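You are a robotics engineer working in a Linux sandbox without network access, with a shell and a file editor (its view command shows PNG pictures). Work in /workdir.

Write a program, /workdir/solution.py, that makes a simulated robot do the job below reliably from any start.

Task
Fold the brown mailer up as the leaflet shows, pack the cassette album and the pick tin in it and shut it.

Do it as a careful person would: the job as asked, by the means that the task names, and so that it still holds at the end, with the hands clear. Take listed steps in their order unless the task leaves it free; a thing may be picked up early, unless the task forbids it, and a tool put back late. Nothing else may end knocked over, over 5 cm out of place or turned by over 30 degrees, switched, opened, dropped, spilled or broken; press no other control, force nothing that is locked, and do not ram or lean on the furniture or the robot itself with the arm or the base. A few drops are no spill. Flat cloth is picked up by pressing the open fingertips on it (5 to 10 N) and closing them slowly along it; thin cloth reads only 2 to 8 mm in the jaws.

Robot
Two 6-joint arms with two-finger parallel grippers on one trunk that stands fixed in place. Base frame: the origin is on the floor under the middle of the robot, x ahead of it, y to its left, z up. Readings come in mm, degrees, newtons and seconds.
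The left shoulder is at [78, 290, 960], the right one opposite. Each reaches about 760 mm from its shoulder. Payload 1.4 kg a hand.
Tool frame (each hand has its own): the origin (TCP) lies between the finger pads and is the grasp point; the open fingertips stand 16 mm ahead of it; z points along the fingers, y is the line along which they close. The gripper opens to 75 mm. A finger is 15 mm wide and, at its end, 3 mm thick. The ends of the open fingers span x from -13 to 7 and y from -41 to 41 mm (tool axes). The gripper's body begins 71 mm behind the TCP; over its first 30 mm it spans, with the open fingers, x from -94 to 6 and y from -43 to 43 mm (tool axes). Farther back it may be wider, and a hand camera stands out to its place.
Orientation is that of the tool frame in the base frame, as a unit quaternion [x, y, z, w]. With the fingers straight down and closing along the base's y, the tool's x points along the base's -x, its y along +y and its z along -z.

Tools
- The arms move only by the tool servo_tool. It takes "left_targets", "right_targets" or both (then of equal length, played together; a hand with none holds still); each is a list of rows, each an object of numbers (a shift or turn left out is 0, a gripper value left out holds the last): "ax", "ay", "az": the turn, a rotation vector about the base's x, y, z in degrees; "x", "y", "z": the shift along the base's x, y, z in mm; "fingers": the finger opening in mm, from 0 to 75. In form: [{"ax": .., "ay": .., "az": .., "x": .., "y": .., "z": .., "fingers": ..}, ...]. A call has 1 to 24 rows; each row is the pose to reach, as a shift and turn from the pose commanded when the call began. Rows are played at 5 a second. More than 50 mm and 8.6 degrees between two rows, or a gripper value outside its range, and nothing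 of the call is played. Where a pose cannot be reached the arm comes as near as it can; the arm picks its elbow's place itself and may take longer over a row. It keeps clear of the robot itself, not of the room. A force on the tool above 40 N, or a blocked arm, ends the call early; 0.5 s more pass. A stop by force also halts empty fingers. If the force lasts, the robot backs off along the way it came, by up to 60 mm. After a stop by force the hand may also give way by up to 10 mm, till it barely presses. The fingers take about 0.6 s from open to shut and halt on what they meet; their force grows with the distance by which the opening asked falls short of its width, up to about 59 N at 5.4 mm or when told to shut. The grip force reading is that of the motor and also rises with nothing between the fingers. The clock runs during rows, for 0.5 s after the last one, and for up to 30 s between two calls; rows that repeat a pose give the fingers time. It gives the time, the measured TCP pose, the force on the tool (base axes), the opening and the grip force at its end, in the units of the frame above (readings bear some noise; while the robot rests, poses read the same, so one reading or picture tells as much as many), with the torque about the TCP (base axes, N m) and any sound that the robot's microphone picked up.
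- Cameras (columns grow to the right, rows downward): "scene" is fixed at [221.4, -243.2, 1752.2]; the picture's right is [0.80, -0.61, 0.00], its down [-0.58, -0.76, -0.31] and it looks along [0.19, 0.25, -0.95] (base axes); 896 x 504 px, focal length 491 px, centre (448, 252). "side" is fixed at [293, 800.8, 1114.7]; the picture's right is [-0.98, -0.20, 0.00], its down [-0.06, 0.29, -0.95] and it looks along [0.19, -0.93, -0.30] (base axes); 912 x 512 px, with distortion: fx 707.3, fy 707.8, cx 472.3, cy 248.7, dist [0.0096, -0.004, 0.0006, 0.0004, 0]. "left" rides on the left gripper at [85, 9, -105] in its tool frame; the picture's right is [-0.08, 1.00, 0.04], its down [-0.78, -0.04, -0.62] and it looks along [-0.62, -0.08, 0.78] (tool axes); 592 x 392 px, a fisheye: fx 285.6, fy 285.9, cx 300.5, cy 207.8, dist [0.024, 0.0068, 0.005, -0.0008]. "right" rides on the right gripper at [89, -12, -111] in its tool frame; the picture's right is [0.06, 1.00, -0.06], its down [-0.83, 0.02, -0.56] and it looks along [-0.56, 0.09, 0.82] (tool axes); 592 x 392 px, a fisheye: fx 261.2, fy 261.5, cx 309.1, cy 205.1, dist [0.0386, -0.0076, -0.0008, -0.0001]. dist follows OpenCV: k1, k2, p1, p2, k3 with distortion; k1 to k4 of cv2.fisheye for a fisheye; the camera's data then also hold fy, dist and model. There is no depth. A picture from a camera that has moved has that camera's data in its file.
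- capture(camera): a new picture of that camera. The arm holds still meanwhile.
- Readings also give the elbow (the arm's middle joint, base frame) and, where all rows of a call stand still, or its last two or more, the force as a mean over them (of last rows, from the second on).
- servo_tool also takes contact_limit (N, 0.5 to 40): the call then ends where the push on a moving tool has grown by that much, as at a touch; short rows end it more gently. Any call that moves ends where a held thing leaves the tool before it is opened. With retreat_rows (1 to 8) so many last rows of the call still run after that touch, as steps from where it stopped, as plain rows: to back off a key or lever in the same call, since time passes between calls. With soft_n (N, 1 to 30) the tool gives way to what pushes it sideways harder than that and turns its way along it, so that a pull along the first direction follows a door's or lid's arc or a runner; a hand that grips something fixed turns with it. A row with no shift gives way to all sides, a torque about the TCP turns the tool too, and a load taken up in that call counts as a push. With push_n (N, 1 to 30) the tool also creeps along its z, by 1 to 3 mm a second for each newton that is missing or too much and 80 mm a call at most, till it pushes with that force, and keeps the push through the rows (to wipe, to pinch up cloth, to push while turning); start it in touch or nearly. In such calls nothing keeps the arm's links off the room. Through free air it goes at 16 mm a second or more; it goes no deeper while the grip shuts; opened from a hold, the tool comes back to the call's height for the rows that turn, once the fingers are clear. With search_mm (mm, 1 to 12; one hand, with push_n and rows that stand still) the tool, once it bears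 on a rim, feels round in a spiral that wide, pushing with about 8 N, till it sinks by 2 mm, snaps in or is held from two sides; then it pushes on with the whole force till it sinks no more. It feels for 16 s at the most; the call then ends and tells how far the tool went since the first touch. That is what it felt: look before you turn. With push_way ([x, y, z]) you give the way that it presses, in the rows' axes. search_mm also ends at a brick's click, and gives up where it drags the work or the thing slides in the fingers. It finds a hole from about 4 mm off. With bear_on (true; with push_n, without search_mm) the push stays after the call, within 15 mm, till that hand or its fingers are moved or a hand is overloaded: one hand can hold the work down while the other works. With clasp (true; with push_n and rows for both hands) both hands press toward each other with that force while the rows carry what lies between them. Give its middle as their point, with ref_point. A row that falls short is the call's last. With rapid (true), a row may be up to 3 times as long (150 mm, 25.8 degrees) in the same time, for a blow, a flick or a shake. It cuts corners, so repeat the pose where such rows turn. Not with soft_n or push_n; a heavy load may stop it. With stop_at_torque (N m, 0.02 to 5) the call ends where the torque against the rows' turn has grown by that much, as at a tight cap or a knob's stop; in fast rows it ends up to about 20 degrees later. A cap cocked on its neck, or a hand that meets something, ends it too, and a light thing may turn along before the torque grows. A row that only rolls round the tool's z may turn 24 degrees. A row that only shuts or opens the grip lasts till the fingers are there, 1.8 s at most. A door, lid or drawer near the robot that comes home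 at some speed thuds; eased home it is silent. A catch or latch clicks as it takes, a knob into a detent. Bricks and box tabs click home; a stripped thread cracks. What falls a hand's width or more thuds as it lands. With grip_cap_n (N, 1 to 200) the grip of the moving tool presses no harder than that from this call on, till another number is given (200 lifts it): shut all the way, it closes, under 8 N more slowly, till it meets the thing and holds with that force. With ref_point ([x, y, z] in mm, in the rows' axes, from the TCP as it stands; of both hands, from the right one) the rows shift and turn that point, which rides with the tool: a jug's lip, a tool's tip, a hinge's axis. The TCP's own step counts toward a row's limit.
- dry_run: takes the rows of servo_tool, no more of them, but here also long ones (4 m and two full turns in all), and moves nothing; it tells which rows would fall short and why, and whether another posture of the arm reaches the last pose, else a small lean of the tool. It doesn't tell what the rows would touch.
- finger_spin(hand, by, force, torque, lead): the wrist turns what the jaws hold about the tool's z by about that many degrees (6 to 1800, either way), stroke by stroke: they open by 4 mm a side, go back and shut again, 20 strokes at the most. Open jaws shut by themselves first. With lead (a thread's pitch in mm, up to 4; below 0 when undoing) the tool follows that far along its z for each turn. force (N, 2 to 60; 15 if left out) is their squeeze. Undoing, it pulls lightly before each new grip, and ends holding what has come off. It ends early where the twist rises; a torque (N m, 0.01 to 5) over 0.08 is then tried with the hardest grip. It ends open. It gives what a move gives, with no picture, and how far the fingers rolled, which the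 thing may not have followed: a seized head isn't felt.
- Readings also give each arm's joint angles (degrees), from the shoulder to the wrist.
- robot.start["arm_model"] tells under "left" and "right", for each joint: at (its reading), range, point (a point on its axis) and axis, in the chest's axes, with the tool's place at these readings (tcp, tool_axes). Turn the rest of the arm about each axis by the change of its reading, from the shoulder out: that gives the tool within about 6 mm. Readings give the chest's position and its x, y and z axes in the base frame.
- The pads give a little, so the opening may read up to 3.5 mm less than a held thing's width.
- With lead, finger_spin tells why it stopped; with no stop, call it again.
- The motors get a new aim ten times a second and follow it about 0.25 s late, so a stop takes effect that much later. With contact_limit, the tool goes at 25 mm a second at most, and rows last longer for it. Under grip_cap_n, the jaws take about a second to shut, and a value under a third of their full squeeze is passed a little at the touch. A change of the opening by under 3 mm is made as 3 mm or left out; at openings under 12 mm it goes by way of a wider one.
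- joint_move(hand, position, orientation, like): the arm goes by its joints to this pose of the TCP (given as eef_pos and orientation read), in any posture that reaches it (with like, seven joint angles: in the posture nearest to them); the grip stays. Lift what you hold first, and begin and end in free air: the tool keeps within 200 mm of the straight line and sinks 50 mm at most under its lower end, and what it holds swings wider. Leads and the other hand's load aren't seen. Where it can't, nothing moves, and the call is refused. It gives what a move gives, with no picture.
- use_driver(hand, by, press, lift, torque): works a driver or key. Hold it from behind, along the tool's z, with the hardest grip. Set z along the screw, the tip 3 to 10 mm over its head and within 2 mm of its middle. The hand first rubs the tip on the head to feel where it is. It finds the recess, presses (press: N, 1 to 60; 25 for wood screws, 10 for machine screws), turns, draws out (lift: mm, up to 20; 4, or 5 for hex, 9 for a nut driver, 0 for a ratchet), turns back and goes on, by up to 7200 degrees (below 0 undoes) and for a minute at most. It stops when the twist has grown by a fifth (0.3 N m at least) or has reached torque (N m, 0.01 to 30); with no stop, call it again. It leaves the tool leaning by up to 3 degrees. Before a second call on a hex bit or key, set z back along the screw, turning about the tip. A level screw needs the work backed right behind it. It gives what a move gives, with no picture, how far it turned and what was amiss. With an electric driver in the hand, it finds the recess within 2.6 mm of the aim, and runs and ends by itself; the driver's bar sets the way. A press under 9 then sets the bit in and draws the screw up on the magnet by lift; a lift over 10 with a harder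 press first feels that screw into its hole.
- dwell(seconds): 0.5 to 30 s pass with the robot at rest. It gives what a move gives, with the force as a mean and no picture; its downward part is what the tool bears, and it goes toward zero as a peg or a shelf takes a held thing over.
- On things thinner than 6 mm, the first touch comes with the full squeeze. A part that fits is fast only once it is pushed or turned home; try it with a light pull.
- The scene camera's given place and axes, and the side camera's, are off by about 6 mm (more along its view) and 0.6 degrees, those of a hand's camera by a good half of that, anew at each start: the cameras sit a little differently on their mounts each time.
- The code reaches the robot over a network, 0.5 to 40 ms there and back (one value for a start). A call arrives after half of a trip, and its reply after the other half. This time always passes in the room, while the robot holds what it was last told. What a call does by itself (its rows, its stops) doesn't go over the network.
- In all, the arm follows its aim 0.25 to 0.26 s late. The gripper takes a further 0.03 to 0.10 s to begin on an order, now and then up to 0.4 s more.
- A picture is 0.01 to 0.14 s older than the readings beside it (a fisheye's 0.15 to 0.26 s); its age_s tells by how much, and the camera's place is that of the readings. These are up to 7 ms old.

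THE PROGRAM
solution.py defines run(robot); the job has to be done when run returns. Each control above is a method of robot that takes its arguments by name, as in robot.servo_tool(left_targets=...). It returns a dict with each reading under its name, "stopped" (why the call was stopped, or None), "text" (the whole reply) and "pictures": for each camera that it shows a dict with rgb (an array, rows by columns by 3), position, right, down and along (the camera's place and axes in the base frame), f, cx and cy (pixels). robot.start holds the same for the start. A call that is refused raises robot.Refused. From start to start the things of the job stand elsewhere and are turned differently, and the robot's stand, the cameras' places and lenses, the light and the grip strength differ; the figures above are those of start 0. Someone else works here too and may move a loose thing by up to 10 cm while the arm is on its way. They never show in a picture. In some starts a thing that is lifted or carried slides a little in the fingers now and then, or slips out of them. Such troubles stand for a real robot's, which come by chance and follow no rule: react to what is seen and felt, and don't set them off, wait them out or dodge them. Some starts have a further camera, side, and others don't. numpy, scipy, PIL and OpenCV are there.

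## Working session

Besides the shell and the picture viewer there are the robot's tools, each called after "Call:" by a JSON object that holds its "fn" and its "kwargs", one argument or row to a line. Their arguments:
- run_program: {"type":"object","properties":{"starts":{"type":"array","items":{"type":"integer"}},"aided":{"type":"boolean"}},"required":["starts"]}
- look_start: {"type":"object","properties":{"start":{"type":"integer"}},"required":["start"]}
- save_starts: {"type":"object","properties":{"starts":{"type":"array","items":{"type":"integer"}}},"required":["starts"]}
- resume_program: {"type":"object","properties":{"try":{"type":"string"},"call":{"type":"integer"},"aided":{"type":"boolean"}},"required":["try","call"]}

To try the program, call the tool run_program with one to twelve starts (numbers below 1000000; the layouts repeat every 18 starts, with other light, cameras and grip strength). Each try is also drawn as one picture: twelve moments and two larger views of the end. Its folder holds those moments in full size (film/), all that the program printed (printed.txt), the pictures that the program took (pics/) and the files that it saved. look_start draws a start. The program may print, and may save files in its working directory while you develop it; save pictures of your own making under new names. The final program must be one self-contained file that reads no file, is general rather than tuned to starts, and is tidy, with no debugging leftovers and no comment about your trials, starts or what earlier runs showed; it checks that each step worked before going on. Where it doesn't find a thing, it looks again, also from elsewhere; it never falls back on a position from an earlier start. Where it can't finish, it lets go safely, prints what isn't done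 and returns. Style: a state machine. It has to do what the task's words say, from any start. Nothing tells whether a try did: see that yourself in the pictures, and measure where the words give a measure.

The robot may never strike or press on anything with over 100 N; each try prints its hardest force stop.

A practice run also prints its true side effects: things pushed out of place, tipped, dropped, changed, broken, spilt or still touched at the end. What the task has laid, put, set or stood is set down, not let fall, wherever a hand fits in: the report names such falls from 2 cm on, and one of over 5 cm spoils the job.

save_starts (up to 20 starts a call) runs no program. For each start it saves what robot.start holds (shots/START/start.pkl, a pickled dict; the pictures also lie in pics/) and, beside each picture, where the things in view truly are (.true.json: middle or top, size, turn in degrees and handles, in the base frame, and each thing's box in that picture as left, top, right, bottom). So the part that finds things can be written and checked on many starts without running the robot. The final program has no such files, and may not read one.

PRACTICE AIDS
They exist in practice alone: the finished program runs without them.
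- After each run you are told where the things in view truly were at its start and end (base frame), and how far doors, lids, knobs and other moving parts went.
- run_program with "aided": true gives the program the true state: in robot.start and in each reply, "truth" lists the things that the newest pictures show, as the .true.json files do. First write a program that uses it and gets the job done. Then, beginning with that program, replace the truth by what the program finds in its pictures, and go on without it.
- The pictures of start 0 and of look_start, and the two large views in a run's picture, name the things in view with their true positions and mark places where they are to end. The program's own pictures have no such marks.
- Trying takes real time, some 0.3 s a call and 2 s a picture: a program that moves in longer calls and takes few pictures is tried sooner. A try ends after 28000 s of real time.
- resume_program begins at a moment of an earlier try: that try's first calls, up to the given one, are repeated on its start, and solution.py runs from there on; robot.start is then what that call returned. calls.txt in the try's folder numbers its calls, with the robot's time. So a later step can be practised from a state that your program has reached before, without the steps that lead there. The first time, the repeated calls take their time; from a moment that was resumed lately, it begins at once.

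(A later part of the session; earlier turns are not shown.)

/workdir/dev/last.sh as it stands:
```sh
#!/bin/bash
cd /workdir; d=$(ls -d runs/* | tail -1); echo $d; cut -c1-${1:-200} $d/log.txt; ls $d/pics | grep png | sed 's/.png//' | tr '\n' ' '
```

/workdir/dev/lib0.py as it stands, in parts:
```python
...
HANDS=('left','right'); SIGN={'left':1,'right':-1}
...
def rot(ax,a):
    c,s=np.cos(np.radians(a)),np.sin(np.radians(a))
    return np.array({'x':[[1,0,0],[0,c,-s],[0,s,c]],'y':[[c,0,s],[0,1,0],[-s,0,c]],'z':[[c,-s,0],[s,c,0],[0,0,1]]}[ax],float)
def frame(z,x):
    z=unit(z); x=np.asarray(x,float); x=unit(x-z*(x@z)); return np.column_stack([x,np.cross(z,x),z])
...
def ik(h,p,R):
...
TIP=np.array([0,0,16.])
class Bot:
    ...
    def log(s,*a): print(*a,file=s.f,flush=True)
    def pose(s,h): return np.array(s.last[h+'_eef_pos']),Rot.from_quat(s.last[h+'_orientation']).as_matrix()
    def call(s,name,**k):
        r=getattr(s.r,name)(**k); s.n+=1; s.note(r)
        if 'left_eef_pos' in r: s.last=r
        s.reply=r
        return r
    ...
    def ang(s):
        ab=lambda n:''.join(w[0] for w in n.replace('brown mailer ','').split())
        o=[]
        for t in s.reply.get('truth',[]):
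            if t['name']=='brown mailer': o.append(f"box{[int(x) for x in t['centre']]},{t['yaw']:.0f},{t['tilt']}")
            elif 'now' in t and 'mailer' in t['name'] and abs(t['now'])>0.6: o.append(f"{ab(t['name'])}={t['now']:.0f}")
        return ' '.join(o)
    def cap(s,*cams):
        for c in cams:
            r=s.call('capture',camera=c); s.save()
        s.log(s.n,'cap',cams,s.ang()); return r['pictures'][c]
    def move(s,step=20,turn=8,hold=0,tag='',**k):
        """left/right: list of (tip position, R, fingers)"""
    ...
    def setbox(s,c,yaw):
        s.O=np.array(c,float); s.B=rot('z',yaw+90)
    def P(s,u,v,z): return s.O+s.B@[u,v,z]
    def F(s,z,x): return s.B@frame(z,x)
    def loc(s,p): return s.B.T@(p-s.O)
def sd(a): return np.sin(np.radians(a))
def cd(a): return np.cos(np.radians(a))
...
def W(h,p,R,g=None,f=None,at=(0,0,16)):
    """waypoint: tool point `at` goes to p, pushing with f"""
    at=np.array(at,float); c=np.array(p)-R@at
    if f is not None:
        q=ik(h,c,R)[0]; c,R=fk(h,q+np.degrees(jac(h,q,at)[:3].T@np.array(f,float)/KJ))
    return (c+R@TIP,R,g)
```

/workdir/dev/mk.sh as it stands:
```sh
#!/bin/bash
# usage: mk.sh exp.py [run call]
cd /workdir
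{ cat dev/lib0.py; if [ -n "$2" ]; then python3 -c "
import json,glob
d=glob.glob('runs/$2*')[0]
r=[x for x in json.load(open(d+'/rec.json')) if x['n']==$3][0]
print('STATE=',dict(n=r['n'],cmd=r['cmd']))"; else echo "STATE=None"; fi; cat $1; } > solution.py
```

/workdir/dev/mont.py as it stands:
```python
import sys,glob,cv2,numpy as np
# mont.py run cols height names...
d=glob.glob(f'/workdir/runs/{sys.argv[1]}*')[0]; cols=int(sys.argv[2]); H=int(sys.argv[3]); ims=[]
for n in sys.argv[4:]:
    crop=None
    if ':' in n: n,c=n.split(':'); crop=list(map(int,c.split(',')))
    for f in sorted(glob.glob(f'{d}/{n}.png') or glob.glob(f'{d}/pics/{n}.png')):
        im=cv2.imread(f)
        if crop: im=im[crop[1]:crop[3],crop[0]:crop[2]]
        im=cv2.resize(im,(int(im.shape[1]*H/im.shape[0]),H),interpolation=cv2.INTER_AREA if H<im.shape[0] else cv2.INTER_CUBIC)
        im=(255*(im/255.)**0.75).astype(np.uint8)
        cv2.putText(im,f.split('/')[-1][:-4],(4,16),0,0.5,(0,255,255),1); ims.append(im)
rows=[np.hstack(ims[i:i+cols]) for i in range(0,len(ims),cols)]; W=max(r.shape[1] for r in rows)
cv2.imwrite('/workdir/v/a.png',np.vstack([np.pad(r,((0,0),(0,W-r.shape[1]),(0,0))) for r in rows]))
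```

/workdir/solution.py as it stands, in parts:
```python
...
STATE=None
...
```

Call:
{"fn": "run_program", "kwargs": {
  "starts": [0],
  "aided": true
}}

```text
start 0: the program ran to its end; ended at 126 s after 49 calls; force stops 0; side effects: order is still touched; picture: runs/009_start0/film.png
truly, at the start (base frame, mm): brown mailer middle [386.0, 23.0, 739.0], turned -93.0 degrees; cassette album middle [509.0, 304.0, 771.0], turned -88.0 degrees; brown mailer inside top [390.0, 23.0, 740.0], turned -93.0 degrees; pick tin middle [470.0, -324.0, 746.0], turned 140.0 degrees; brown mailer left front ear middle [308.0, 147.0, 739.0], turned to -0.0 degrees (shut 90.0, open 0.0); brown mailer left outer wall middle [393.0, 151.0, 739.0], turned to -0.0 degrees (shut 90.0, open 0.0); brown mailer left wall top middle [394.0, 183.0, 739.0], turned to 0.0 degrees (shut 90.0, open 0.0); brown mailer front wall middle [301.0, 27.0, 739.0], turned to 0.0 degrees (shut 90.0, open 0.0); brown mailer left inner wall middle [396.0, 215.0, 739.0], turned to 0.0 degrees (shut 90.0, open 0.0); brown mailer left back ear middle [477.0, 139.0, 739.0], turned to 0.0 degrees (shut 90.0, open 0.0); brown mailer back wall middle [472.0, 19.0, 739.0], turned to -0.0 degrees (shut 90.0, open 0.0); brown mailer right front ear middle [296.0, -93.0, 739.0], turned to -0.0 degrees (shut 90.0, open 0.0); brown mailer right outer wall middle [380.0, -104.0, 739.0], turned to -0.0 degrees (shut 90.0, open 0.0); brown mailer left lid wing middle [562.0, 123.0, 739.0], turned to 0.0 degrees (shut 90.0, open 0.0); brown mailer lid middle [556.0, 15.0, 739.0], turned to -0.0 degrees (shut 90.0, open 0.0); brown mailer right wall top middle [378.0, -137.0, 739.0],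 turned to 0.0 degrees (shut 90.0, open 0.0)
truly, at the end (base frame, mm): brown mailer middle [387.0, 23.0, 739.0], turned -92.0 degrees; cassette album middle [509.0, 304.0, 771.0], turned -88.0 degrees; brown mailer inside top [391.0, 22.0, 741.0], turned -92.0 degrees; pick tin middle [470.0, -324.0, 746.0], turned 140.0 degrees; brown mailer left back ear middle [476.0, 139.0, 739.0], turned to 0.0 degrees (shut 90.0, open 0.0); brown mailer left outer wall middle [392.0, 150.0, 739.0], turned to 0.0 degrees (shut 90.0, open 0.0); brown mailer front wall middle [302.0, 26.0, 739.0], turned to 0.0 degrees (shut 90.0, open 0.0); brown mailer left wall top middle [394.0, 183.0, 739.0], turned to -0.0 degrees (shut 90.0, open 0.0); brown mailer right front ear middle [298.0, -94.0, 739.0], turned to -0.0 degrees (shut 90.0, open 0.0); brown mailer left inner wall middle [395.0, 215.0, 739.0], turned to -0.0 degrees (shut 90.0, open 0.0); brown mailer back wall middle [473.0, 19.0, 739.0], turned to 0.0 degrees (shut 90.0, open 0.0); brown mailer left front ear middle [308.0, 146.0, 739.0], turned to 0.0 degrees (shut 90.0, open 0.0); brown mailer left lid wing middle [562.0, 124.0, 739.0], turned to 0.0 degrees (shut 90.0, open 0.0); brown mailer right outer wall middle [382.0, -105.0, 739.0], turned to -0.0 degrees (shut 90.0, open 0.0); brown mailer right wall top middle [381.0, -137.0, 739.0], turned to 0.0 degrees (shut 90.0, open 0.0); brown mailer lid middle [557.0, 16.0, 739.0], turned to -0.0 degrees (shut 90.0, open 0.0)
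truly, parts that move: brown mailer left front ear turns from 90 (shut) to 0 (open) degrees: -0 at the start, -0 to -0 on the way, 0 at the end; brown mailer left outer wall turns from 90 (shut) to 0 (open) degrees: -0 at the start, -0 to -0 on the way, 0 at the end; brown mailer left wall top turns from 90 (shut) to 0 (open) degrees: 0 at the start, 0 to 0 on the way, -0 at the end; brown mailer front wall turns from 90 (shut) to 0 (open) degrees: 0 at the start, 0 to 0 on the way, 0 at the end; brown mailer left inner wall turns from 90 (shut) to 0 (open) degrees: 0 at the start, 0 to 0 on the way, -0 at the end; brown mailer left back ear turns from 90 (shut) to 0 (open) degrees: 0 at the start, 0 to 0 on the way, 0 at the end; brown mailer back wall turns from 90 (shut) to 0 (open) degrees: -0 at the start, -0 to -0 on the way, 0 at the end; brown mailer right front ear turns from 90 (shut) to 0 (open) degrees: -0 at the start, -0 to -0 on the way, -0 at the end
```

```bash
/workdir/dev/last.sh | sed 's/ e\[[^]]*\]//; s/ g75.1//'
```

```text
runs/009_start0
1  l:[42.3 92.6 40.9] F[-1.9 0.1 1.1] g69.9 m47 r:[-90.5 -41.0 47.0] e[-3.5 -0.8 1.1] F[-2.0 0.2 -0.1] m62  box[386 23 739],-93,0
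2  l:[44.3 91.3 13.4] F[-0.3 -0.0 0.6] g69.9 m47  box[386 23 739],-93,0
3  l:[38.2 94.8 3.9] F[0.5 1.3 19.1] g69.9 m47  box[386 23 739],-93,0
4 u-124,6,(0 0) r:[-88.4 -39.4 13.8] F[-0.2 -0.2 0.8] m61  box[386 23 739],-93,0
5 u-124,4,(0 0) r:[-88.6 -39.0 11.2] F[-0.2 0.3 1.0] m61  box[386 23 739],-93,0
6 u-124,2,(0 0) r:[-89.1 -39.0 9.7] F[-0.3 -0.1 0.8] m61  box[386 23 739],-93,0
7 u-124,0,(0 0) r:[-89.0 -39.3 9.0] F[-0.7 -1.1 8.2] g74.8 m61  box[386 23 739],-93,0
8 u-124,11,(0 0) r:[-88.8 -39.5 14.7] F[-0.1 0.2 -1.0] m62  box[386 23 739],-93,0
9 u-124,3,(0 -2) r:[-88.8 -40.3 9.8] F[-0.0 0.1 0.9] m61  box[386 23 739],-93,0
10 u-113,3,(4 -1.5) r:[-72.1 -39.4 10.9] F[-3.6 -1.4 1.2] m63  box[387 23 739],-93,0
11 u-113,11,(3 1) r:[-68.6 -37.7 17.6] F[-0.2 0.3 -0.9] m63  box[387 23 739],-93,0
12 u-107,28,(3 1) r:[-60.9 -36.5 34.9] F[0.0 -0.0 -1.2] m65  box[387 23 739],-93,0
13 u-95,43,(3 0) r:[-48.7 -36.6 49.6] F[-0.0 0.4 -1.0] m61  box[387 23 739],-93,0
14 u-57,43,(2 0) r:[-11.4 -37.4 52.1] F[-1.5 -1.5 0.4] m58  box[387 23 739],-93,0
15 u-124,33,(0 0) r:[-88.0 -40.7 37.3] F[0.4 0.6 -0.8] m63  box[387 23 739],-93,0
  wait 2 box[387, 23, 739],-93,0
17 u-124,11,(0 0) r:[-87.4 -40.4 18.2] F[0.0 -0.2 0.6] m62  box[387 23 739],-93,0
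18 u-124,3,(0 -2) r:[-88.4 -41.2 9.6] F[-0.2 -0.3 1.7] m61  box[387 23 739],-93,0
19 u-113,3,(4 -1.5) r:[-71.9 -39.7 10.7] F[-3.5 -0.9 1.5] m63  box[387 23 739],-93,0
20 u-113,11,(3 1) r:[-69.3 -37.8 17.9] F[0.0 0.2 -0.8] m63  box[387 23 739],-93,0
21 u-107,28,(3 1) r:[-61.4 -36.5 35.2] F[-0.1 0.3 -1.1] m65  box[387 23 739],-93,0
22 u-95,43,(3 0) r:[-48.5 -37.5 48.9] F[0.1 -0.2 -1.1] m61  box[387 23 739],-93,0
23 u-25,38,(2 0) r:[20.9 -37.3 48.1] F[-1.6 -1.5 0.4] m56  box[387 23 739],-93,0
24 u-124,33,(0 0) r:[-88.2 -42.5 37.7] F[1.1 1.0 -0.6] m63  box[387 23 739],-93,0
  wait 2 box[387, 23, 739],-93,0
26 u-124,11,(0 0) r:[-87.2 -40.3 18.8] F[0.1 -0.0 0.8] m62  box[387 23 739],-93,0
27 u-124,3,(0 -2) r:[-87.5 -41.0 10.1] F[-0.2 -0.4 0.9] m61  box[387 23 739],-93,0
28 u-113,3,(4 -1.5) r:[-71.8 -40.0 10.9] F[-2.1 -0.4 1.4] m63  box[387 23 739],-92,0
29 u-113,11,(3 1) r:[-69.7 -38.4 17.0] F[-0.2 0.3 -1.4] m63  box[387 23 739],-92,0
30 u-107,28,(3 1) r:[-60.9 -36.5 34.2] F[0.0 0.4 -1.2] m65  box[387 23 739],-92,0
31 u-95,43,(3 0) r:[-48.4 -38.1 48.1] F[-0.1 0.3 -1.4] m61  box[387 23 739],-92,0
32 u-25,38,(2 0) r:[20.4 -38.5 47.4] F[-1.8 -1.2 0.2] m56  box[387 23 739],-92,0
  wait 20 box[387, 23, 739],-92,0
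34 u-124,33,(0 0) r:[-87.8 -40.9 37.3] F[1.4 1.3 -0.6] m63  box[387 23 739],-92,0
  wait 2 box[387, 23, 739],-92,0
36 u-124,11,(0 0) r:[-88.0 -40.4 18.4] F[-0.1 -0.1 0.8] m62  box[387 23 739],-92,0
37 u-124,3,(0 -2) r:[-88.3 -41.5 9.4] F[0.2 -0.2 2.6] m61  box[387 23 739],-92,0
38 u-113,3,(4 -1.5) r:[-71.4 -40.0 11.2] F[-2.9 -0.5 1.5] m63  box[387 23 739],-92,0
39 u-113,11,(3 1) r:[-67.8 -36.7 18.4] F[-0.1 0.2 -1.1] m63  box[387 23 739],-92,0
40 u-107,28,(3 1) r:[-61.2 -37.1 34.7] F[-0.2 0.5 -1.0] m65  box[387 23 739],-92,0
41 u-95,43,(3 0) r:[-48.1 -38.3 49.2] F[-0.1 0.1 -1.3] m61  box[387 23 739],-92,0
42 u-25,38,(2 0) r:[20.3 -38.5 47.3] F[-1.5 -1.1 0.5] m56  box[387 23 739],-92,0
43 u-15,23,(1 -1) r:[24.2 -39.7 30.8] F[-1.7 -1.4 0.7] m57  box[387 23 739],-92,0
44 u-15,13,(0 -3) r:[20.1 -41.9 18.9] F[-0.2 -0.4 1.0] m58  box[387 23 739],-92,0
45 u-50,53,(0 0) r:[-11.8 -38.3 57.1] F[1.3 1.3 -0.5] m54  box[387 23 739],-92,0
46 u-124,43,(0 0) r:[-88.4 -41.8 47.3] F[1.5 1.6 -0.6] m61  box[387 23 739],-92,0
  wait 2 box[387, 23, 739],-92,0
  wait 20 box[387, 23, 739],-92,0
49 cap ('side',) box[387, 23, 739],-92,0
000_left 000_right 000_scene 000_side 065_side 
```

```bash
cd /workdir && python3 - <<'EOF'
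s=open('/workdir/dev/lib0.py').read()
s=s.replace("""o+=f"{h[0]}:{s.loc(p+R@TIP).round(1).tolist()} e{e.round(1).tolist()} F{np.round(r.get(h+'_mean force',r[h+'_wrist_force']),1).tolist()} g{r[h+'_finger_gap']} m{ik(h,*s.cmd[h])[1]:.0f} \"""","""m=ik(h,*s.cmd[h])[1]
            o+=f"{h[0]}:{s.loc(p+R@s.at[h]).round(1).tolist()} F{np.round(s.B.T@r.get(h+'_mean force',r[h+'_wrist_force']),1).tolist()} "+(f"m{m:.0f} " if m<5 else '')""")
s=s.replace("s.truth={};","s.truth={}; s.at={h:TIP for h in HANDS}; s.quiet=False; s.lastbox=None;")
s=s.replace("        s.log(o.replace(', ',' '),s.ang().replace(', ',' ')); return r","        if tag: s.log(o.replace(', ',' '),s.ang().replace(', ',' '))\n        return r")
s=s.replace("""if t['name']=='brown mailer': o.append(f"box{[int(x) for x in t['centre']]},{t['yaw']:.0f},{t['tilt']}")""","""if t['name']=='brown mailer':
                x=f"box{[int(x) for x in t['centre']]},{t['yaw']:.0f},{t['tilt']}"
                if x!=s.lastbox: o.append(x)
                s.lastbox=x""")
open('/workdir/dev/lib0.py','w').write(s)
EOF
cat > dev/e2.py <<'EOF'
def run(robot):
    b=Bot(robot,STATE); b.setbox([386,23,737],-93); P,F=b.P,b.F
    def go(u,z,f=(0,0),tag=1): return b.move(right=W('right',P(u,-40,z),RR,75,b.B@[f[0],0,f[1]],at),hold=2,step=8,tag=tag and f'u{u:.0f},{z:.0f},{f}')
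    def pos():
        p,R=b.pose('right'); return b.loc(p+R@at)
    def wait(t=2):
        b.call('dwell',seconds=t); b.log('  wait',t,b.ang())
    def lift(N,tag=1):
        go(-124,z+8,tag=0); go(-124,z,(0,-3),tag=0); go(-113,z,(N,-3.5),tag=tag)
        for dz in(0,2,4,8,14,25,38):
            go(-57-np.sqrt(56**2-dz**2),z+dz,(N,1 if dz else -1),tag=tag)
            if dz>=8 and b.truth['front wall']['now']<1: return False
        return True
    for tilt,roll,N in((9,0,8),(20,0,8),(9,10,10)):
        RR=F([sd(tilt),0,-cd(tilt)],[0,-1,0])@rot('y',roll)
        at=(0,-37.5*np.sign(RR[0,1]),16); b.at['right']=np.array(at)
        go(-124,20,tag=0)
        for z in range(6,-20,-2):
            if go(-124,z,tag=0)['right_mean force'][2]>2.5: break
        z=pos()[2]; b.log(tilt,roll,N,z)
        if lift(N): break
    else: return
    go(-57,z+40,(2,0)); go(-124,z+30); wait()
    lift(N,0); go(-25,z+35,(2,0)); go(-124,z+30); wait()
    lift(N,0); go(-25,z+35,(2,0)); wait(20); go(-124,z+30); wait()
    lift(N,0); go(-25,z+35,(2,0)); go(-15,z+20,(1,-1));go(-15,z+10,(0,-3));go(-50,z+50); go(-124,z+40); wait(); wait(20)
    b.cap('side')
EOF
dev/mk.sh dev/e2.py 009 3
```

```text
(no output)
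```

Call:
{"fn": "resume_program", "kwargs": {
  "try": "009_start0",
  "call": 3,
  "aided": true
}}

```text
start 0: the program ran to its end; ended at 56 s after 38 calls; force stops 0; side effects: order is still touched; picture: runs/010_start0/film.png
truly, at the start (base frame, mm): brown mailer middle [386.0, 23.0, 739.0], turned -93.0 degrees; cassette album middle [509.0, 304.0, 771.0], turned -88.0 degrees; brown mailer inside top [390.0, 23.0, 740.0], turned -93.0 degrees; pick tin middle [470.0, -324.0, 746.0], turned 140.0 degrees; brown mailer left front ear middle [308.0, 147.0, 739.0], turned to -0.0 degrees (shut 90.0, open 0.0); brown mailer left outer wall middle [393.0, 151.0, 739.0], turned to -0.0 degrees (shut 90.0, open 0.0); brown mailer left wall top middle [394.0, 183.0, 739.0], turned to 0.0 degrees (shut 90.0, open 0.0); brown mailer front wall middle [301.0, 27.0, 739.0], turned to 0.0 degrees (shut 90.0, open 0.0); brown mailer left inner wall middle [396.0, 215.0, 739.0], turned to 0.0 degrees (shut 90.0, open 0.0); brown mailer left back ear middle [477.0, 139.0, 739.0], turned to 0.0 degrees (shut 90.0, open 0.0); brown mailer back wall middle [472.0, 19.0, 739.0], turned to -0.0 degrees (shut 90.0, open 0.0); brown mailer right front ear middle [296.0, -93.0, 739.0], turned to -0.0 degrees (shut 90.0, open 0.0); brown mailer right outer wall middle [380.0, -104.0, 739.0], turned to -0.0 degrees (shut 90.0, open 0.0); brown mailer left lid wing middle [562.0, 123.0, 739.0], turned to 0.0 degrees (shut 90.0, open 0.0); brown mailer lid middle [556.0, 15.0, 739.0], turned to -0.0 degrees (shut 90.0, open 0.0); brown mailer right wall top middle [378.0, -137.0, 739.0], turned to 0.0 degrees (shut 90.0, open 0.0)
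truly, at the end (base frame, mm): brown mailer middle [398.0, 20.0, 739.0], turned -87.0 degrees; cassette album middle [509.0, 304.0, 771.0], turned -88.0 degrees; brown mailer inside top [402.0, 20.0, 741.0], turned -87.0 degrees; pick tin middle [470.0, -324.0, 746.0], turned 140.0 degrees; brown mailer left back ear middle [476.0, 145.0, 739.0], turned to 1.0 degrees (shut 90.0, open 0.0); brown mailer left outer wall middle [391.0, 147.0, 739.0], turned to 0.6 degrees (shut 90.0, open 0.0); brown mailer front wall middle [313.0, 15.0, 739.0], turned to 0.5 degrees (shut 90.0, open 0.0); brown mailer left wall top middle [389.0, 180.0, 740.0], turned to 0.1 degrees (shut 90.0, open 0.0); brown mailer right front ear middle [321.0, -105.0, 739.0], turned to 0.0 degrees (shut 90.0, open 0.0); brown mailer back wall middle [484.0, 25.0, 739.0], turned to -0.0 degrees (shut 90.0, open 0.0); brown mailer left inner wall middle [387.0, 212.0, 740.0], turned to 0.0 degrees (shut 90.0, open 0.0); brown mailer right outer wall middle [405.0, -108.0, 739.0], turned to 0.3 degrees (shut 90.0, open 0.0); brown mailer left front ear middle [307.0, 135.0, 740.0], turned to 1.0 degrees (shut 90.0, open 0.0); brown mailer left lid wing middle [562.0, 138.0, 740.0], turned to 1.2 degrees (shut 90.0, open 0.0); brown mailer right wall top middle [407.0, -140.0, 739.0], turned to -0.2 degrees (shut 90.0, open 0.0); brown mailer lid middle [568.0, 30.0, 739.0], turned to 0.2 degrees (shut 90.0, open 0.0)
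truly, parts that move: brown mailer left front ear turns from 90 (shut) to 0 (open) degrees: -0 at the start, -0 to 2 on the way, 1 at the end; brown mailer left outer wall turns from 90 (shut) to 0 (open) degrees: -0 at the start, -0 to 2.5 on the way, 0.6 at the end; brown mailer left wall top turns from 90 (shut) to 0 (open) degrees: 0 at the start, 0 to 0.1 on the way, 0.1 at the end; brown mailer front wall turns from 90 (shut) to 0 (open) degrees: 0 at the start, 0 to 4.1 on the way, 0.5 at the end; brown mailer left inner wall turns from 90 (shut) to 0 (open) degrees: 0 at the start, 0 to 0 on the way, 0 at the end; brown mailer left back ear turns from 90 (shut) to 0 (open) degrees: 0 at the start, 0 to 2.3 on the way, 1 at the end; brown mailer back wall turns from 90 (shut) to 0 (open) degrees: -0 at the start, -0 to -0 on the way, -0 at the end; brown mailer right front ear turns from 90 (shut) to 0 (open) degrees: -0 at the start, -0 to 0.1 on the way, 0 at the end
```

```bash
/workdir/dev/last.sh
```

```text
runs/010_start0
9 0 8 3.5235820996991833
11 u-113,4,(8 -3.5) r:[-107.5 -39.0 4.1] F[-5.8 -2.1 3.0]  box[387 23 739],-92,0
12 u-113,4,(8 -1) r:[-105.8 -40.4 4.6] F[-5.0 -2.5 0.1]  box[389 23 739],-92,0
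13 u-113,6,(8 1) r:[-104.9 -40.5 5.4] F[-4.5 -2.2 -0.6]  box[389 22 739],-91,0
14 u-113,8,(8 1) r:[-104.8 -40.9 5.9] F[-3.6 0.0 -1.5]  
15 u-112,12,(8 1) r:[-104.1 -41.4 9.4] F[-3.7 -0.7 -2.3]  box[390 22 740],-91,0 fw=3
16 u-111,18,(8 1) r:[-102.8 -42.0 15.9] F[-4.2 -0.8 -2.7]  box[391 22 743],-91,2 lbe=2 fw=4 low=2 lfe=2 llw=2
17 u-107,29,(8 1) r:[-95.2 -45.0 26.1] F[-1.9 -0.9 -5.5]  box[392 21 739],-90,0 lbe=1 lfe=1 llw=1
20 0 8 5.5041991313864855
24 u-113,6,(8 -3.5) r:[-101.8 -37.3 7.3] F[-3.8 -1.7 0.6]  box[393 21 739],-90,0 lbe=1 lfe=1 llw=1
25 u-113,6,(8 -1) r:[-101.5 -37.6 7.6] F[-3.6 -1.3 0.1]  box[393 21 739],-89,0 lbe=1 lfe=1 llw=1
26 u-113,8,(8 1) r:[-93.4 -36.5 11.4] F[-1.5 -0.2 0.2]  box[394 21 739],-89,0 lbe=1 llw=1 lfe=1
27 u-113,10,(8 1) r:[-93.0 -36.3 12.1] F[-0.2 0.7 -1.6]  lbe=1 lfe=1 llw=1
28 u-112,14,(8 1) r:[-91.3 -34.1 16.4] F[0.1 0.4 -1.0]  lbe=1 llw=1 lfe=1
9 10 10 5.534815489111452
35 u-113,6,(10 -3.5) r:[-100.0 -37.1 6.3] F[-5.9 -2.3 2.3]  lbe=1 lfe=1 llw=1
36 u-113,6,(10 -1) r:[-99.1 -37.6 6.7] F[-4.4 -0.5 2.4]  box[395 21 739],-89,0 lbe=1 lfe=1 llw=1
37 u-113,8,(10 1) r:[-98.3 -38.2 7.6] F[-3.5 -0.1 -1.0]  box[395 21 739],-88,0 lbe=1 lfe=1 llw=1
38 u-113,10,(10 1) r:[-97.7 -38.4 8.0] F[-3.2 0.5 -1.5]  box[396 21 739],-88,0 lbe=1 lfe=1 llw=1
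39 u-112,14,(10 1) r:[-97.1 -38.9 10.8] F[-3.5 -0.5 -2.4]  box[396 21 740],-88,1 fw=2 lbe=1 lfe=1 llw=1
40 u-111,20,(10 1) r:[-96.0 -39.4 16.7] F[-3.6 -0.8 -2.3]  box[397 21 743],-88,2 fw=4 lbe=2 low=2 lfe=2 llw=2
41 u-107,31,(10 1) r:[-89.2 -45.1 28.1] F[-1.3 -1.7 -5.4]  box[398 20 739],-87,0 lbe=1 lfe=1 llw=1ls: cannot access 'runs/010_start0/pics': No such file or directory
```

```bash
cd /workdir && cat > dev/e2.py <<'EOF'
def run(robot):
    b=Bot(robot,STATE); b.setbox([386,23,737],-93); P,F=b.P,b.F
    RR=F([0,sd(9),-cd(9)],[-1,0,0]); g=75
    def go(v,z,f=(0,0),tag=1):
        at=(0,-g/2,16); b.at['right']=np.array(at)
        return b.move(right=W('right',P(0,v,z),RR,g,b.B@[0,f[0],f[1]],at),hold=2,step=6,tag=tag and f'v{v:.0f},{z:.0f},{f}')
    def wait(t=2):
        b.call('dwell',seconds=t); b.log('  wait',t,b.ang())
    go(-165,38); go(-155,38); go(-145,36); go(-135,34); b.cap('side')
    for v,z in ((-150,30),(-165,25),(-180,20),(-195,14),(-230,10)): go(v,z)
    wait(10)
    RR=F([0,sd(25),-cd(25)],[-1,0,0]); g=0
    go(-235,10); go(-200,8); go(-185,20); go(-165,35); go(-145,38); go(-130,38); go(-115,38); go(-100,34); go(-95,22); go(-105,12);go(-110,6); b.cap('side')
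    for v,z in ((-120,20),(-130,35),(-150,40),(-170,35),(-200,30),(-230,30)): go(v,z)
    wait(10); wait(30)
    b.cap('side')
EOF
dev/mk.sh dev/e2.py 005 38
```

```text
(no output)
```

Call:
{"fn": "resume_program", "kwargs": {
  "try": "005_start0",
  "call": 38,
  "aided": true
}}

```text
start 0: the program ran to its end; ended at 131 s after 32 calls; force stops 0; side effects: order is still touched; picture: runs/011_start0/film.png
truly, at the start (base frame, mm): brown mailer middle [386.0, 23.0, 739.0], turned -93.0 degrees; cassette album middle [509.0, 304.0, 771.0], turned -88.0 degrees; brown mailer inside top [390.0, 23.0, 740.0], turned -93.0 degrees; pick tin middle [470.0, -324.0, 746.0], turned 140.0 degrees; brown mailer left front ear middle [308.0, 147.0, 739.0], turned to -0.0 degrees (shut 90.0, open 0.0); brown mailer left outer wall middle [393.0, 151.0, 739.0], turned to -0.0 degrees (shut 90.0, open 0.0); brown mailer left wall top middle [394.0, 183.0, 739.0], turned to 0.0 degrees (shut 90.0, open 0.0); brown mailer front wall middle [301.0, 27.0, 739.0], turned to 0.0 degrees (shut 90.0, open 0.0); brown mailer left inner wall middle [396.0, 215.0, 739.0], turned to 0.0 degrees (shut 90.0, open 0.0); brown mailer left back ear middle [477.0, 139.0, 739.0], turned to 0.0 degrees (shut 90.0, open 0.0); brown mailer back wall middle [472.0, 19.0, 739.0], turned to -0.0 degrees (shut 90.0, open 0.0); brown mailer right front ear middle [296.0, -93.0, 739.0], turned to -0.0 degrees (shut 90.0, open 0.0); brown mailer right outer wall middle [380.0, -104.0, 739.0], turned to -0.0 degrees (shut 90.0, open 0.0); brown mailer left lid wing middle [562.0, 123.0, 739.0], turned to 0.0 degrees (shut 90.0, open 0.0); brown mailer lid middle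 [556.0, 15.0, 739.0], turned to -0.0 degrees (shut 90.0, open 0.0); brown mailer right wall top middle [378.0, -137.0, 739.0], turned to 0.0 degrees (shut 90.0, open 0.0)
truly, at the end (base frame, mm): brown mailer middle [391.0, 24.0, 739.0], turned -94.0 degrees; cassette album middle [509.0, 304.0, 771.0], turned -88.0 degrees; brown mailer inside top [395.0, 23.0, 740.0], turned -94.0 degrees; pick tin middle [470.0, -324.0, 746.0], turned 140.0 degrees; brown mailer right inner wall middle [378.0, -156.0, 762.0], turned to 48.8 degrees (shut 90.0, open 0.0); brown mailer front wall middle [306.0, 30.0, 739.0], turned to 0.0 degrees (shut 90.0, open 0.0); brown mailer right wall top middle [379.0, -136.0, 739.0], turned to 4.1 degrees (shut 90.0, open 0.0); brown mailer back wall middle [477.0, 18.0, 739.0], turned to 0.0 degrees (shut 90.0, open 0.0); brown mailer left outer wall middle [400.0, 151.0, 739.0], turned to 0.0 degrees (shut 90.0, open 0.0); brown mailer right outer wall middle [382.0, -104.0, 739.0], turned to -0.0 degrees (shut 90.0, open 0.0); brown mailer left front ear middle [315.0, 150.0, 739.0], turned to 0.0 degrees (shut 90.0, open 0.0); brown mailer left back ear middle [484.0, 137.0, 739.0], turned to 0.1 degrees (shut 90.0, open 0.0); brown mailer left wall top middle [402.0, 184.0, 739.0], turned to -0.0 degrees (shut 90.0, open 0.0); brown mailer right back ear middle [466.0, -102.0, 739.0], turned to 0.0 degrees (shut 90.0, open 0.0); brown mailer right front ear middle [298.0, -90.0, 739.0], turned to 0.0 degrees (shut 90.0, open 0.0); brown mailer left inner wall middle [405.0, 215.0, 739.0], turned to -0.0 degrees (shut 90.0, open 0.0)
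truly, parts that move: brown mailer left front ear turns from 90 (shut) to 0 (open) degrees: -0 at the start, -0 to -0 on the way, 0 at the end; brown mailer left outer wall turns from 90 (shut) to 0 (open) degrees: -0 at the start, -0 to 0.1 on the way, 0 at the end; brown mailer left wall top turns from 90 (shut) to 0 (open) degrees: 0 at the start, 0 to 0 on the way, -0 at the end; brown mailer front wall turns from 90 (shut) to 0 (open) degrees: 0 at the start, 0 to 0.1 on the way, 0 at the end; brown mailer left inner wall turns from 90 (shut) to 0 (open) degrees: 0 at the start, 0 to 0 on the way, -0 at the end; brown mailer left back ear turns from 90 (shut) to 0 (open) degrees: 0 at the start, 0 to 0.1 on the way, 0.1 at the end; brown mailer back wall turns from 90 (shut) to 0 (open) degrees: -0 at the start, -0 to -0 on the way, 0 at the end; brown mailer right front ear turns from 90 (shut) to 0 (open) degrees: -0 at the start, -0 to -0 on the way, 0 at the end
```

```bash
/workdir/dev/last.sh
```

```text
runs/011_start0
39 v-165,38,(0 0) r:[-2.0 -196.1 42.2] F[0.1 -10.3 6.7]  box[386 23 739],-93,0 riw=26 rwt=19
40 v-155,38,(0 0) r:[-2.1 -193.0 44.5] F[1.3 -11.3 8.9]  riw=31 rwt=17
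41 v-145,36,(0 0) r:[-2.4 -191.2 44.6] F[1.5 -13.7 12.1]  riw=36 rwt=14
42 v-135,34,(0 0) r:[-2.3 -189.0 45.4] F[2.0 -14.9 14.6]  riw=43 rwt=9
43 cap ('side',) riw=43 rwt=9
44 v-150,30,(0 0) r:[-3.3 -198.0 36.2] F[3.8 -10.1 7.5]  box[386 25 739],-93,0 riw=32 rwt=6
45 v-165,25,(0 0) r:[-2.9 -204.0 28.3] F[3.3 -8.4 4.4]  riw=24 rwt=5
46 v-180,20,(0 0) r:[-2.9 -208.2 20.7] F[3.0 -6.0 2.1]  riw=17 rwt=3
47 v-195,14,(0 0) r:[-3.0 -211.4 13.7] F[2.1 -3.2 0.5]  riw=12 rwt=2
48 v-230,10,(0 0) r:[-2.2 -230.9 8.9] F[1.6 0.7 -1.0]  riw=14 rwt=4
  wait 10 riw=14 rwt=4
50 v-235,10,(0 0) r:[-3.3 -219.3 19.0] F[-2.5 4.5 4.0]  box[390 12 739],-94,0 riw=25 rwt=6
51 v-200,8,(0 0) r:[-5.2 -202.0 18.1] F[-1.1 -15.8 23.2]  box[391 24 739],-94,0 riw=31
52 v-185,20,(0 0) r:[-4.4 -199.7 21.7] F[1.1 -16.9 19.1]  riw=33
53 v-165,35,(0 0) r:[-4.3 -190.4 33.5] F[2.1 -18.4 20.2]  riw=47
54 v-145,38,(0 0) r:[-5.1 -168.5 42.4] F[3.2 -19.8 31.4]  riw=74
55 v-130,38,(0 0) r:[-3.1 -136.1 43.5] F[1.1 -7.5 19.7]  riw=112
56 v-115,38,(0 0) r:[-2.8 -124.3 39.4] F[0.4 -6.1 10.0]  riw=121 rwt=5
   !! 57 {'stopped': 'stopped in row 4 (right hand): the held thing left the tool; the commanded pose is now the measured one', 'stopped in row 4 (right hand)': 'the held thing left the tool; the comm
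57 v-100,34,(0 0) r:[-1.2 -102.9 34.5] F[0.1 -0.2 0.6]  row=1 riw=64 rwt=6
58 v-95,22,(0 0) r:[-1.1 -97.5 22.4] F[-1.2 -0.8 0.8]  row=1 rwt=6 riw=64
59 v-105,12,(0 0) r:[0.1 -105.0 13.0] F[-0.1 0.2 1.0]  row=1 rwt=6 riw=64
60 v-110,6,(0 0) r:[0.2 -110.5 7.5] F[-0.2 0.1 1.2]  row=1 rwt=6 riw=64
61 cap ('side',) row=1 rwt=6 riw=64
62 v-120,20,(0 0) r:[0.5 -119.9 16.9] F[1.4 0.7 -0.9]  row=1 riw=64 rwt=6
63 v-130,35,(0 0) r:[0.3 -130.5 32.8] F[1.4 0.3 -1.5]  riw=64 row=1 rwt=6
64 v-150,40,(0 0) r:[0.3 -150.8 37.6] F[1.1 0.6 -0.8]  riw=64 rwt=6 row=1
65 v-170,35,(0 0) r:[1.9 -170.8 33.6] F[1.2 0.4 -0.0]  riw=57 rwt=6
66 v-200,30,(0 0) r:[1.1 -199.5 29.3] F[0.9 0.4 -0.1]  riw=34 rwt=2
67 v-230,30,(0 0) r:[1.1 -230.5 28.2] F[1.4 0.0 -1.0]  riw=49 rwt=4
  wait 10 riw=49 rwt=4
  wait 30 riw=49 rwt=4
70 cap ('side',) riw=49 rwt=4
047_side 053_side 076_side 089_side 
```

```bash
cd /workdir && cat > dev/e2.py <<'EOF'
def run(robot):
    b=Bot(robot,STATE); b.setbox([391,24,737],-94); P,F=b.P,b.F
    RR=F([0,sd(35),-cd(35)],[-1,0,0]); g=3
    def wp(v,z): return W('right',P(0,v,z-5),RR,g)
    def wait(t=1):
        b.call('dwell',seconds=t); b.log('  wait',t,b.ang())
    def arc(a0,a1,r=36): 
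        b.move(right=[wp(-165-r*cd(a),max(9,5+r*sd(a))) for a in np.linspace(a0,a1,2+abs(a1-a0)//15)],hold=2,step=12,tag=f'arc{a1}')
    b.move(right=wp(-230,12)); arc(10,12)
    for t in (0,0,0,30,30):
        arc(12,110)
        if t: wait(t)
        arc(110,12)
    for t in (0,0,30):
        arc(12,150)
        if t: wait(t)
        arc(150,12)
    for t in (0,0,30):
        arc(12,175)
        if t: wait(t)
        arc(175,12)
    wait(30); wait(30)
EOF
dev/mk.sh dev/e2.py 011 70
```

```text
(no output)
```

Call:
{"fn": "resume_program", "kwargs": {
  "try": "011_start0",
  "call": 70,
  "aided": true
}}

```text
start 0: the program ran to its end; ended at 381 s after 30 calls; force stops 0; side effects: order is still touched; picture: runs/012_start0/film.png
truly, at the start (base frame, mm): brown mailer middle [386.0, 23.0, 739.0], turned -93.0 degrees; cassette album middle [509.0, 304.0, 771.0], turned -88.0 degrees; brown mailer inside top [390.0, 23.0, 740.0], turned -93.0 degrees; pick tin middle [470.0, -324.0, 746.0], turned 140.0 degrees; brown mailer left front ear middle [308.0, 147.0, 739.0], turned to -0.0 degrees (shut 90.0, open 0.0); brown mailer left outer wall middle [393.0, 151.0, 739.0], turned to -0.0 degrees (shut 90.0, open 0.0); brown mailer left wall top middle [394.0, 183.0, 739.0], turned to 0.0 degrees (shut 90.0, open 0.0); brown mailer front wall middle [301.0, 27.0, 739.0], turned to 0.0 degrees (shut 90.0, open 0.0); brown mailer left inner wall middle [396.0, 215.0, 739.0], turned to 0.0 degrees (shut 90.0, open 0.0); brown mailer left back ear middle [477.0, 139.0, 739.0], turned to 0.0 degrees (shut 90.0, open 0.0); brown mailer back wall middle [472.0, 19.0, 739.0], turned to -0.0 degrees (shut 90.0, open 0.0); brown mailer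 right front ear middle [296.0, -93.0, 739.0], turned to -0.0 degrees (shut 90.0, open 0.0); brown mailer right outer wall middle [380.0, -104.0, 739.0], turned to -0.0 degrees (shut 90.0, open 0.0); brown mailer left lid wing middle [562.0, 123.0, 739.0], turned to 0.0 degrees (shut 90.0, open 0.0); brown mailer lid middle [556.0, 15.0, 739.0], turned to -0.0 degrees (shut 90.0, open 0.0); brown mailer right wall top middle [378.0, -137.0, 739.0], turned to 0.0 degrees (shut 90.0, open 0.0)
truly, at the end (base frame, mm): brown mailer middle [391.0, 24.0, 739.0], turned -94.0 degrees; cassette album middle [509.0, 304.0, 771.0], turned -88.0 degrees; brown mailer inside top [395.0, 24.0, 740.0], turned -94.0 degrees; pick tin middle [470.0, -324.0, 746.0], turned 140.0 degrees; brown mailer right inner wall middle [380.0, -134.0, 768.0], turned to 92.7 degrees (shut 90.0, open 0.0); brown mailer right wall top middle [380.0, -136.0, 739.0], turned to 6.9 degrees (shut 90.0, open 0.0); brown mailer front wall middle [306.0, 30.0, 739.0], turned to 0.0 degrees (shut 90.0, open 0.0); brown mailer right outer wall middle [382.0, -103.0, 739.0], turned to 0.0 degrees (shut 90.0, open 0.0); brown mailer back wall middle [477.0, 18.0, 739.0], turned to -0.0 degrees (shut 90.0, open 0.0); brown mailer left outer wall middle [400.0, 151.0, 739.0], turned to 0.0 degrees (shut 90.0, open 0.0); brown mailer right front ear middle [298.0, -90.0, 739.0], turned to -0.0 degrees (shut 90.0, open 0.0); brown mailer right back ear middle [467.0, -102.0, 739.0], turned to 0.0 degrees (shut 90.0, open 0.0); brown mailer left front ear middle [315.0, 150.0, 739.0], turned to 0.0 degrees (shut 90.0, open 0.0); brown mailer left back ear middle [484.0, 138.0, 739.0], turned to 0.1 degrees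 (shut 90.0, open 0.0); brown mailer left wall top middle [402.0, 184.0, 739.0], turned to -0.0 degrees (shut 90.0, open 0.0); brown mailer left inner wall middle [405.0, 216.0, 739.0], turned to -0.0 degrees (shut 90.0, open 0.0)
truly, parts that move: brown mailer left front ear turns from 90 (shut) to 0 (open) degrees: -0 at the start, -0 to -0 on the way, 0 at the end; brown mailer left outer wall turns from 90 (shut) to 0 (open) degrees: -0 at the start, -0 to 0.1 on the way, 0 at the end; brown mailer left wall top turns from 90 (shut) to 0 (open) degrees: 0 at the start, 0 to 0 on the way, -0 at the end; brown mailer front wall turns from 90 (shut) to 0 (open) degrees: 0 at the start, 0 to 0.1 on the way, 0 at the end; brown mailer left inner wall turns from 90 (shut) to 0 (open) degrees: 0 at the start, 0 to 0 on the way, -0 at the end; brown mailer left back ear turns from 90 (shut) to 0 (open) degrees: 0 at the start, 0 to 0.1 on the way, 0.1 at the end; brown mailer back wall turns from 90 (shut) to 0 (open) degrees: -0 at the start, -0 to -0 on the way, -0 at the end; brown mailer right front ear turns from 90 (shut) to 0 (open) degrees: -0 at the start, -0 to -0 on the way, -0 at the end
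```

```bash
/workdir/dev/last.sh
```

```text
runs/012_start0
72 arc12 r:[-0.8 -202.5 6.8] F[0.2 -0.3 0.2]  box[391 24 739],-94,0 riw=49 rwt=4
73 arc110 r:[-2.1 -153.9 34.7] F[-0.5 -0.9 0.7]  riw=93 rwt=10 row=2
74 arc12 r:[-0.5 -201.0 8.2] F[-0.4 0.0 0.7]  riw=64 rwt=7 row=1
75 arc110 r:[-3.4 -154.5 33.6] F[-0.5 -1.0 0.0]  riw=93 rwt=10 row=3
76 arc12 r:[-0.4 -201.3 7.6] F[-0.4 0.4 0.8]  riw=64 rwt=7 row=1
77 arc110 r:[-2.9 -154.6 34.5] F[-0.7 -1.5 0.4]  riw=92 rwt=10 row=3
78 arc12 r:[-0.4 -201.6 8.9] F[0.1 0.1 0.8]  riw=64 rwt=7 row=1
79 arc110 r:[-3.4 -154.6 34.2] F[-0.5 -0.9 0.4]  riw=92 rwt=10 row=3
  wait 30 riw=92 rwt=10 row=3
81 arc12 r:[-0.7 -201.3 8.0] F[-0.2 0.5 0.6]  riw=64 rwt=7 row=1
82 arc110 r:[-2.9 -154.6 34.2] F[-1.0 -1.5 0.5]  riw=92 rwt=10 row=3
  wait 30 riw=92 rwt=10 row=3
84 arc12 r:[-0.4 -201.0 8.8] F[-0.3 0.1 1.0]  riw=64 rwt=7 row=1
85 arc150 r:[-3.3 -134.6 20.0] F[-0.9 -0.7 2.6]  riw=126 rwt=12
86 arc12 r:[-0.5 -201.0 8.1] F[-0.5 0.2 0.8]  riw=67 rwt=7
87 arc150 r:[-4.7 -134.7 19.7] F[-1.8 -1.2 2.0]  riw=127 rwt=12
88 arc12 r:[-0.5 -201.5 8.1] F[-0.6 0.3 0.6]  riw=70 rwt=7
89 arc150 r:[-4.3 -134.8 19.7] F[-1.9 -0.6 2.4]  riw=127 rwt=12
  wait 30 riw=127 rwt=12
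91 arc12 r:[-0.3 -201.0 8.8] F[-0.1 -0.2 1.3]  riw=74 rwt=7
92 arc175 r:[-4.3 -128.0 7.8] F[-1.5 -0.1 3.2]  riw=154 rwt=12
93 arc12 r:[-0.6 -201.3 8.1] F[-0.3 0.2 0.8]  riw=82 rwt=7
94 arc175 r:[-4.4 -128.3 7.8] F[-1.6 -0.5 3.2]  riw=154 rwt=11
95 arc12 r:[-0.6 -201.2 8.3] F[0.3 -0.1 1.1]  riw=86 rwt=7
96 arc175 r:[-3.7 -128.5 8.1] F[-1.4 -0.4 3.2]  riw=154 rwt=10
  wait 30 riw=154 rwt=10
98 arc12 r:[-0.8 -201.3 7.9] F[-0.8 -0.1 0.7]  riw=93 rwt=7
  wait 30 riw=93 rwt=7
  wait 30 riw=93 rwt=7
090_side 
```

```bash
cd /workdir
cat > dev/e3.py <<'EOF'
def run(robot):
    b=Bot(robot,STATE); t=b.truth['brown mailer']; b.setbox(t['centre'][:2]+[t['foot_top_z'][0]],t['yaw']); P,F=b.P,b.F
    park={h:(np.array([280,SIGN[h]*420,930.]),frame([0,0,-1],[-1,0,0]),75) for h in HANDS}
    b.move(step=45,**park); data=[('scene',None,b.cap('scene'))]
    rng=np.random.default_rng(1)
    for h in HANDS:
        s=SIGN[h]
        poses=[(P(-40,0,200),F([-sd(12),0,-1],[-1,0,0])),(P(120,0,160),F([0,0,-1],[-1,0,0]))]
        while len(poses)<24:
            poses.append((P(rng.uniform(-100,130),s*rng.uniform(-30,170),rng.uniform(50,170)),F([rng.uniform(-.3,.6),-s*rng.uniform(-.2,.9),-1],rot('z',-s*rng.uniform(-20,110))@[-1,0,0])))
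            if ik(h,poses[-1][0]-poses[-1][1]@TIP,poses[-1][1])[1]<8: poses.pop()
        for i,(p,R) in enumerate(poses):
            if ik(h,p-R@TIP,R)[1]<3: continue
            b.move(step=40,hold=1,**{h:(p,R,[75,0,40][i%3])}); data.append((h,{k:v for k,v in b.last.items() if k!='pictures'},b.cap(h)))
        b.move(step=40,**{h:(P(0,s*150,170),None)})
        b.move(step=40,**{h:park[h]})
    pickle.dump(data,open('data.pkl','wb'))
EOF
dev/mk.sh dev/e3.py
```

```text
(no output)
```

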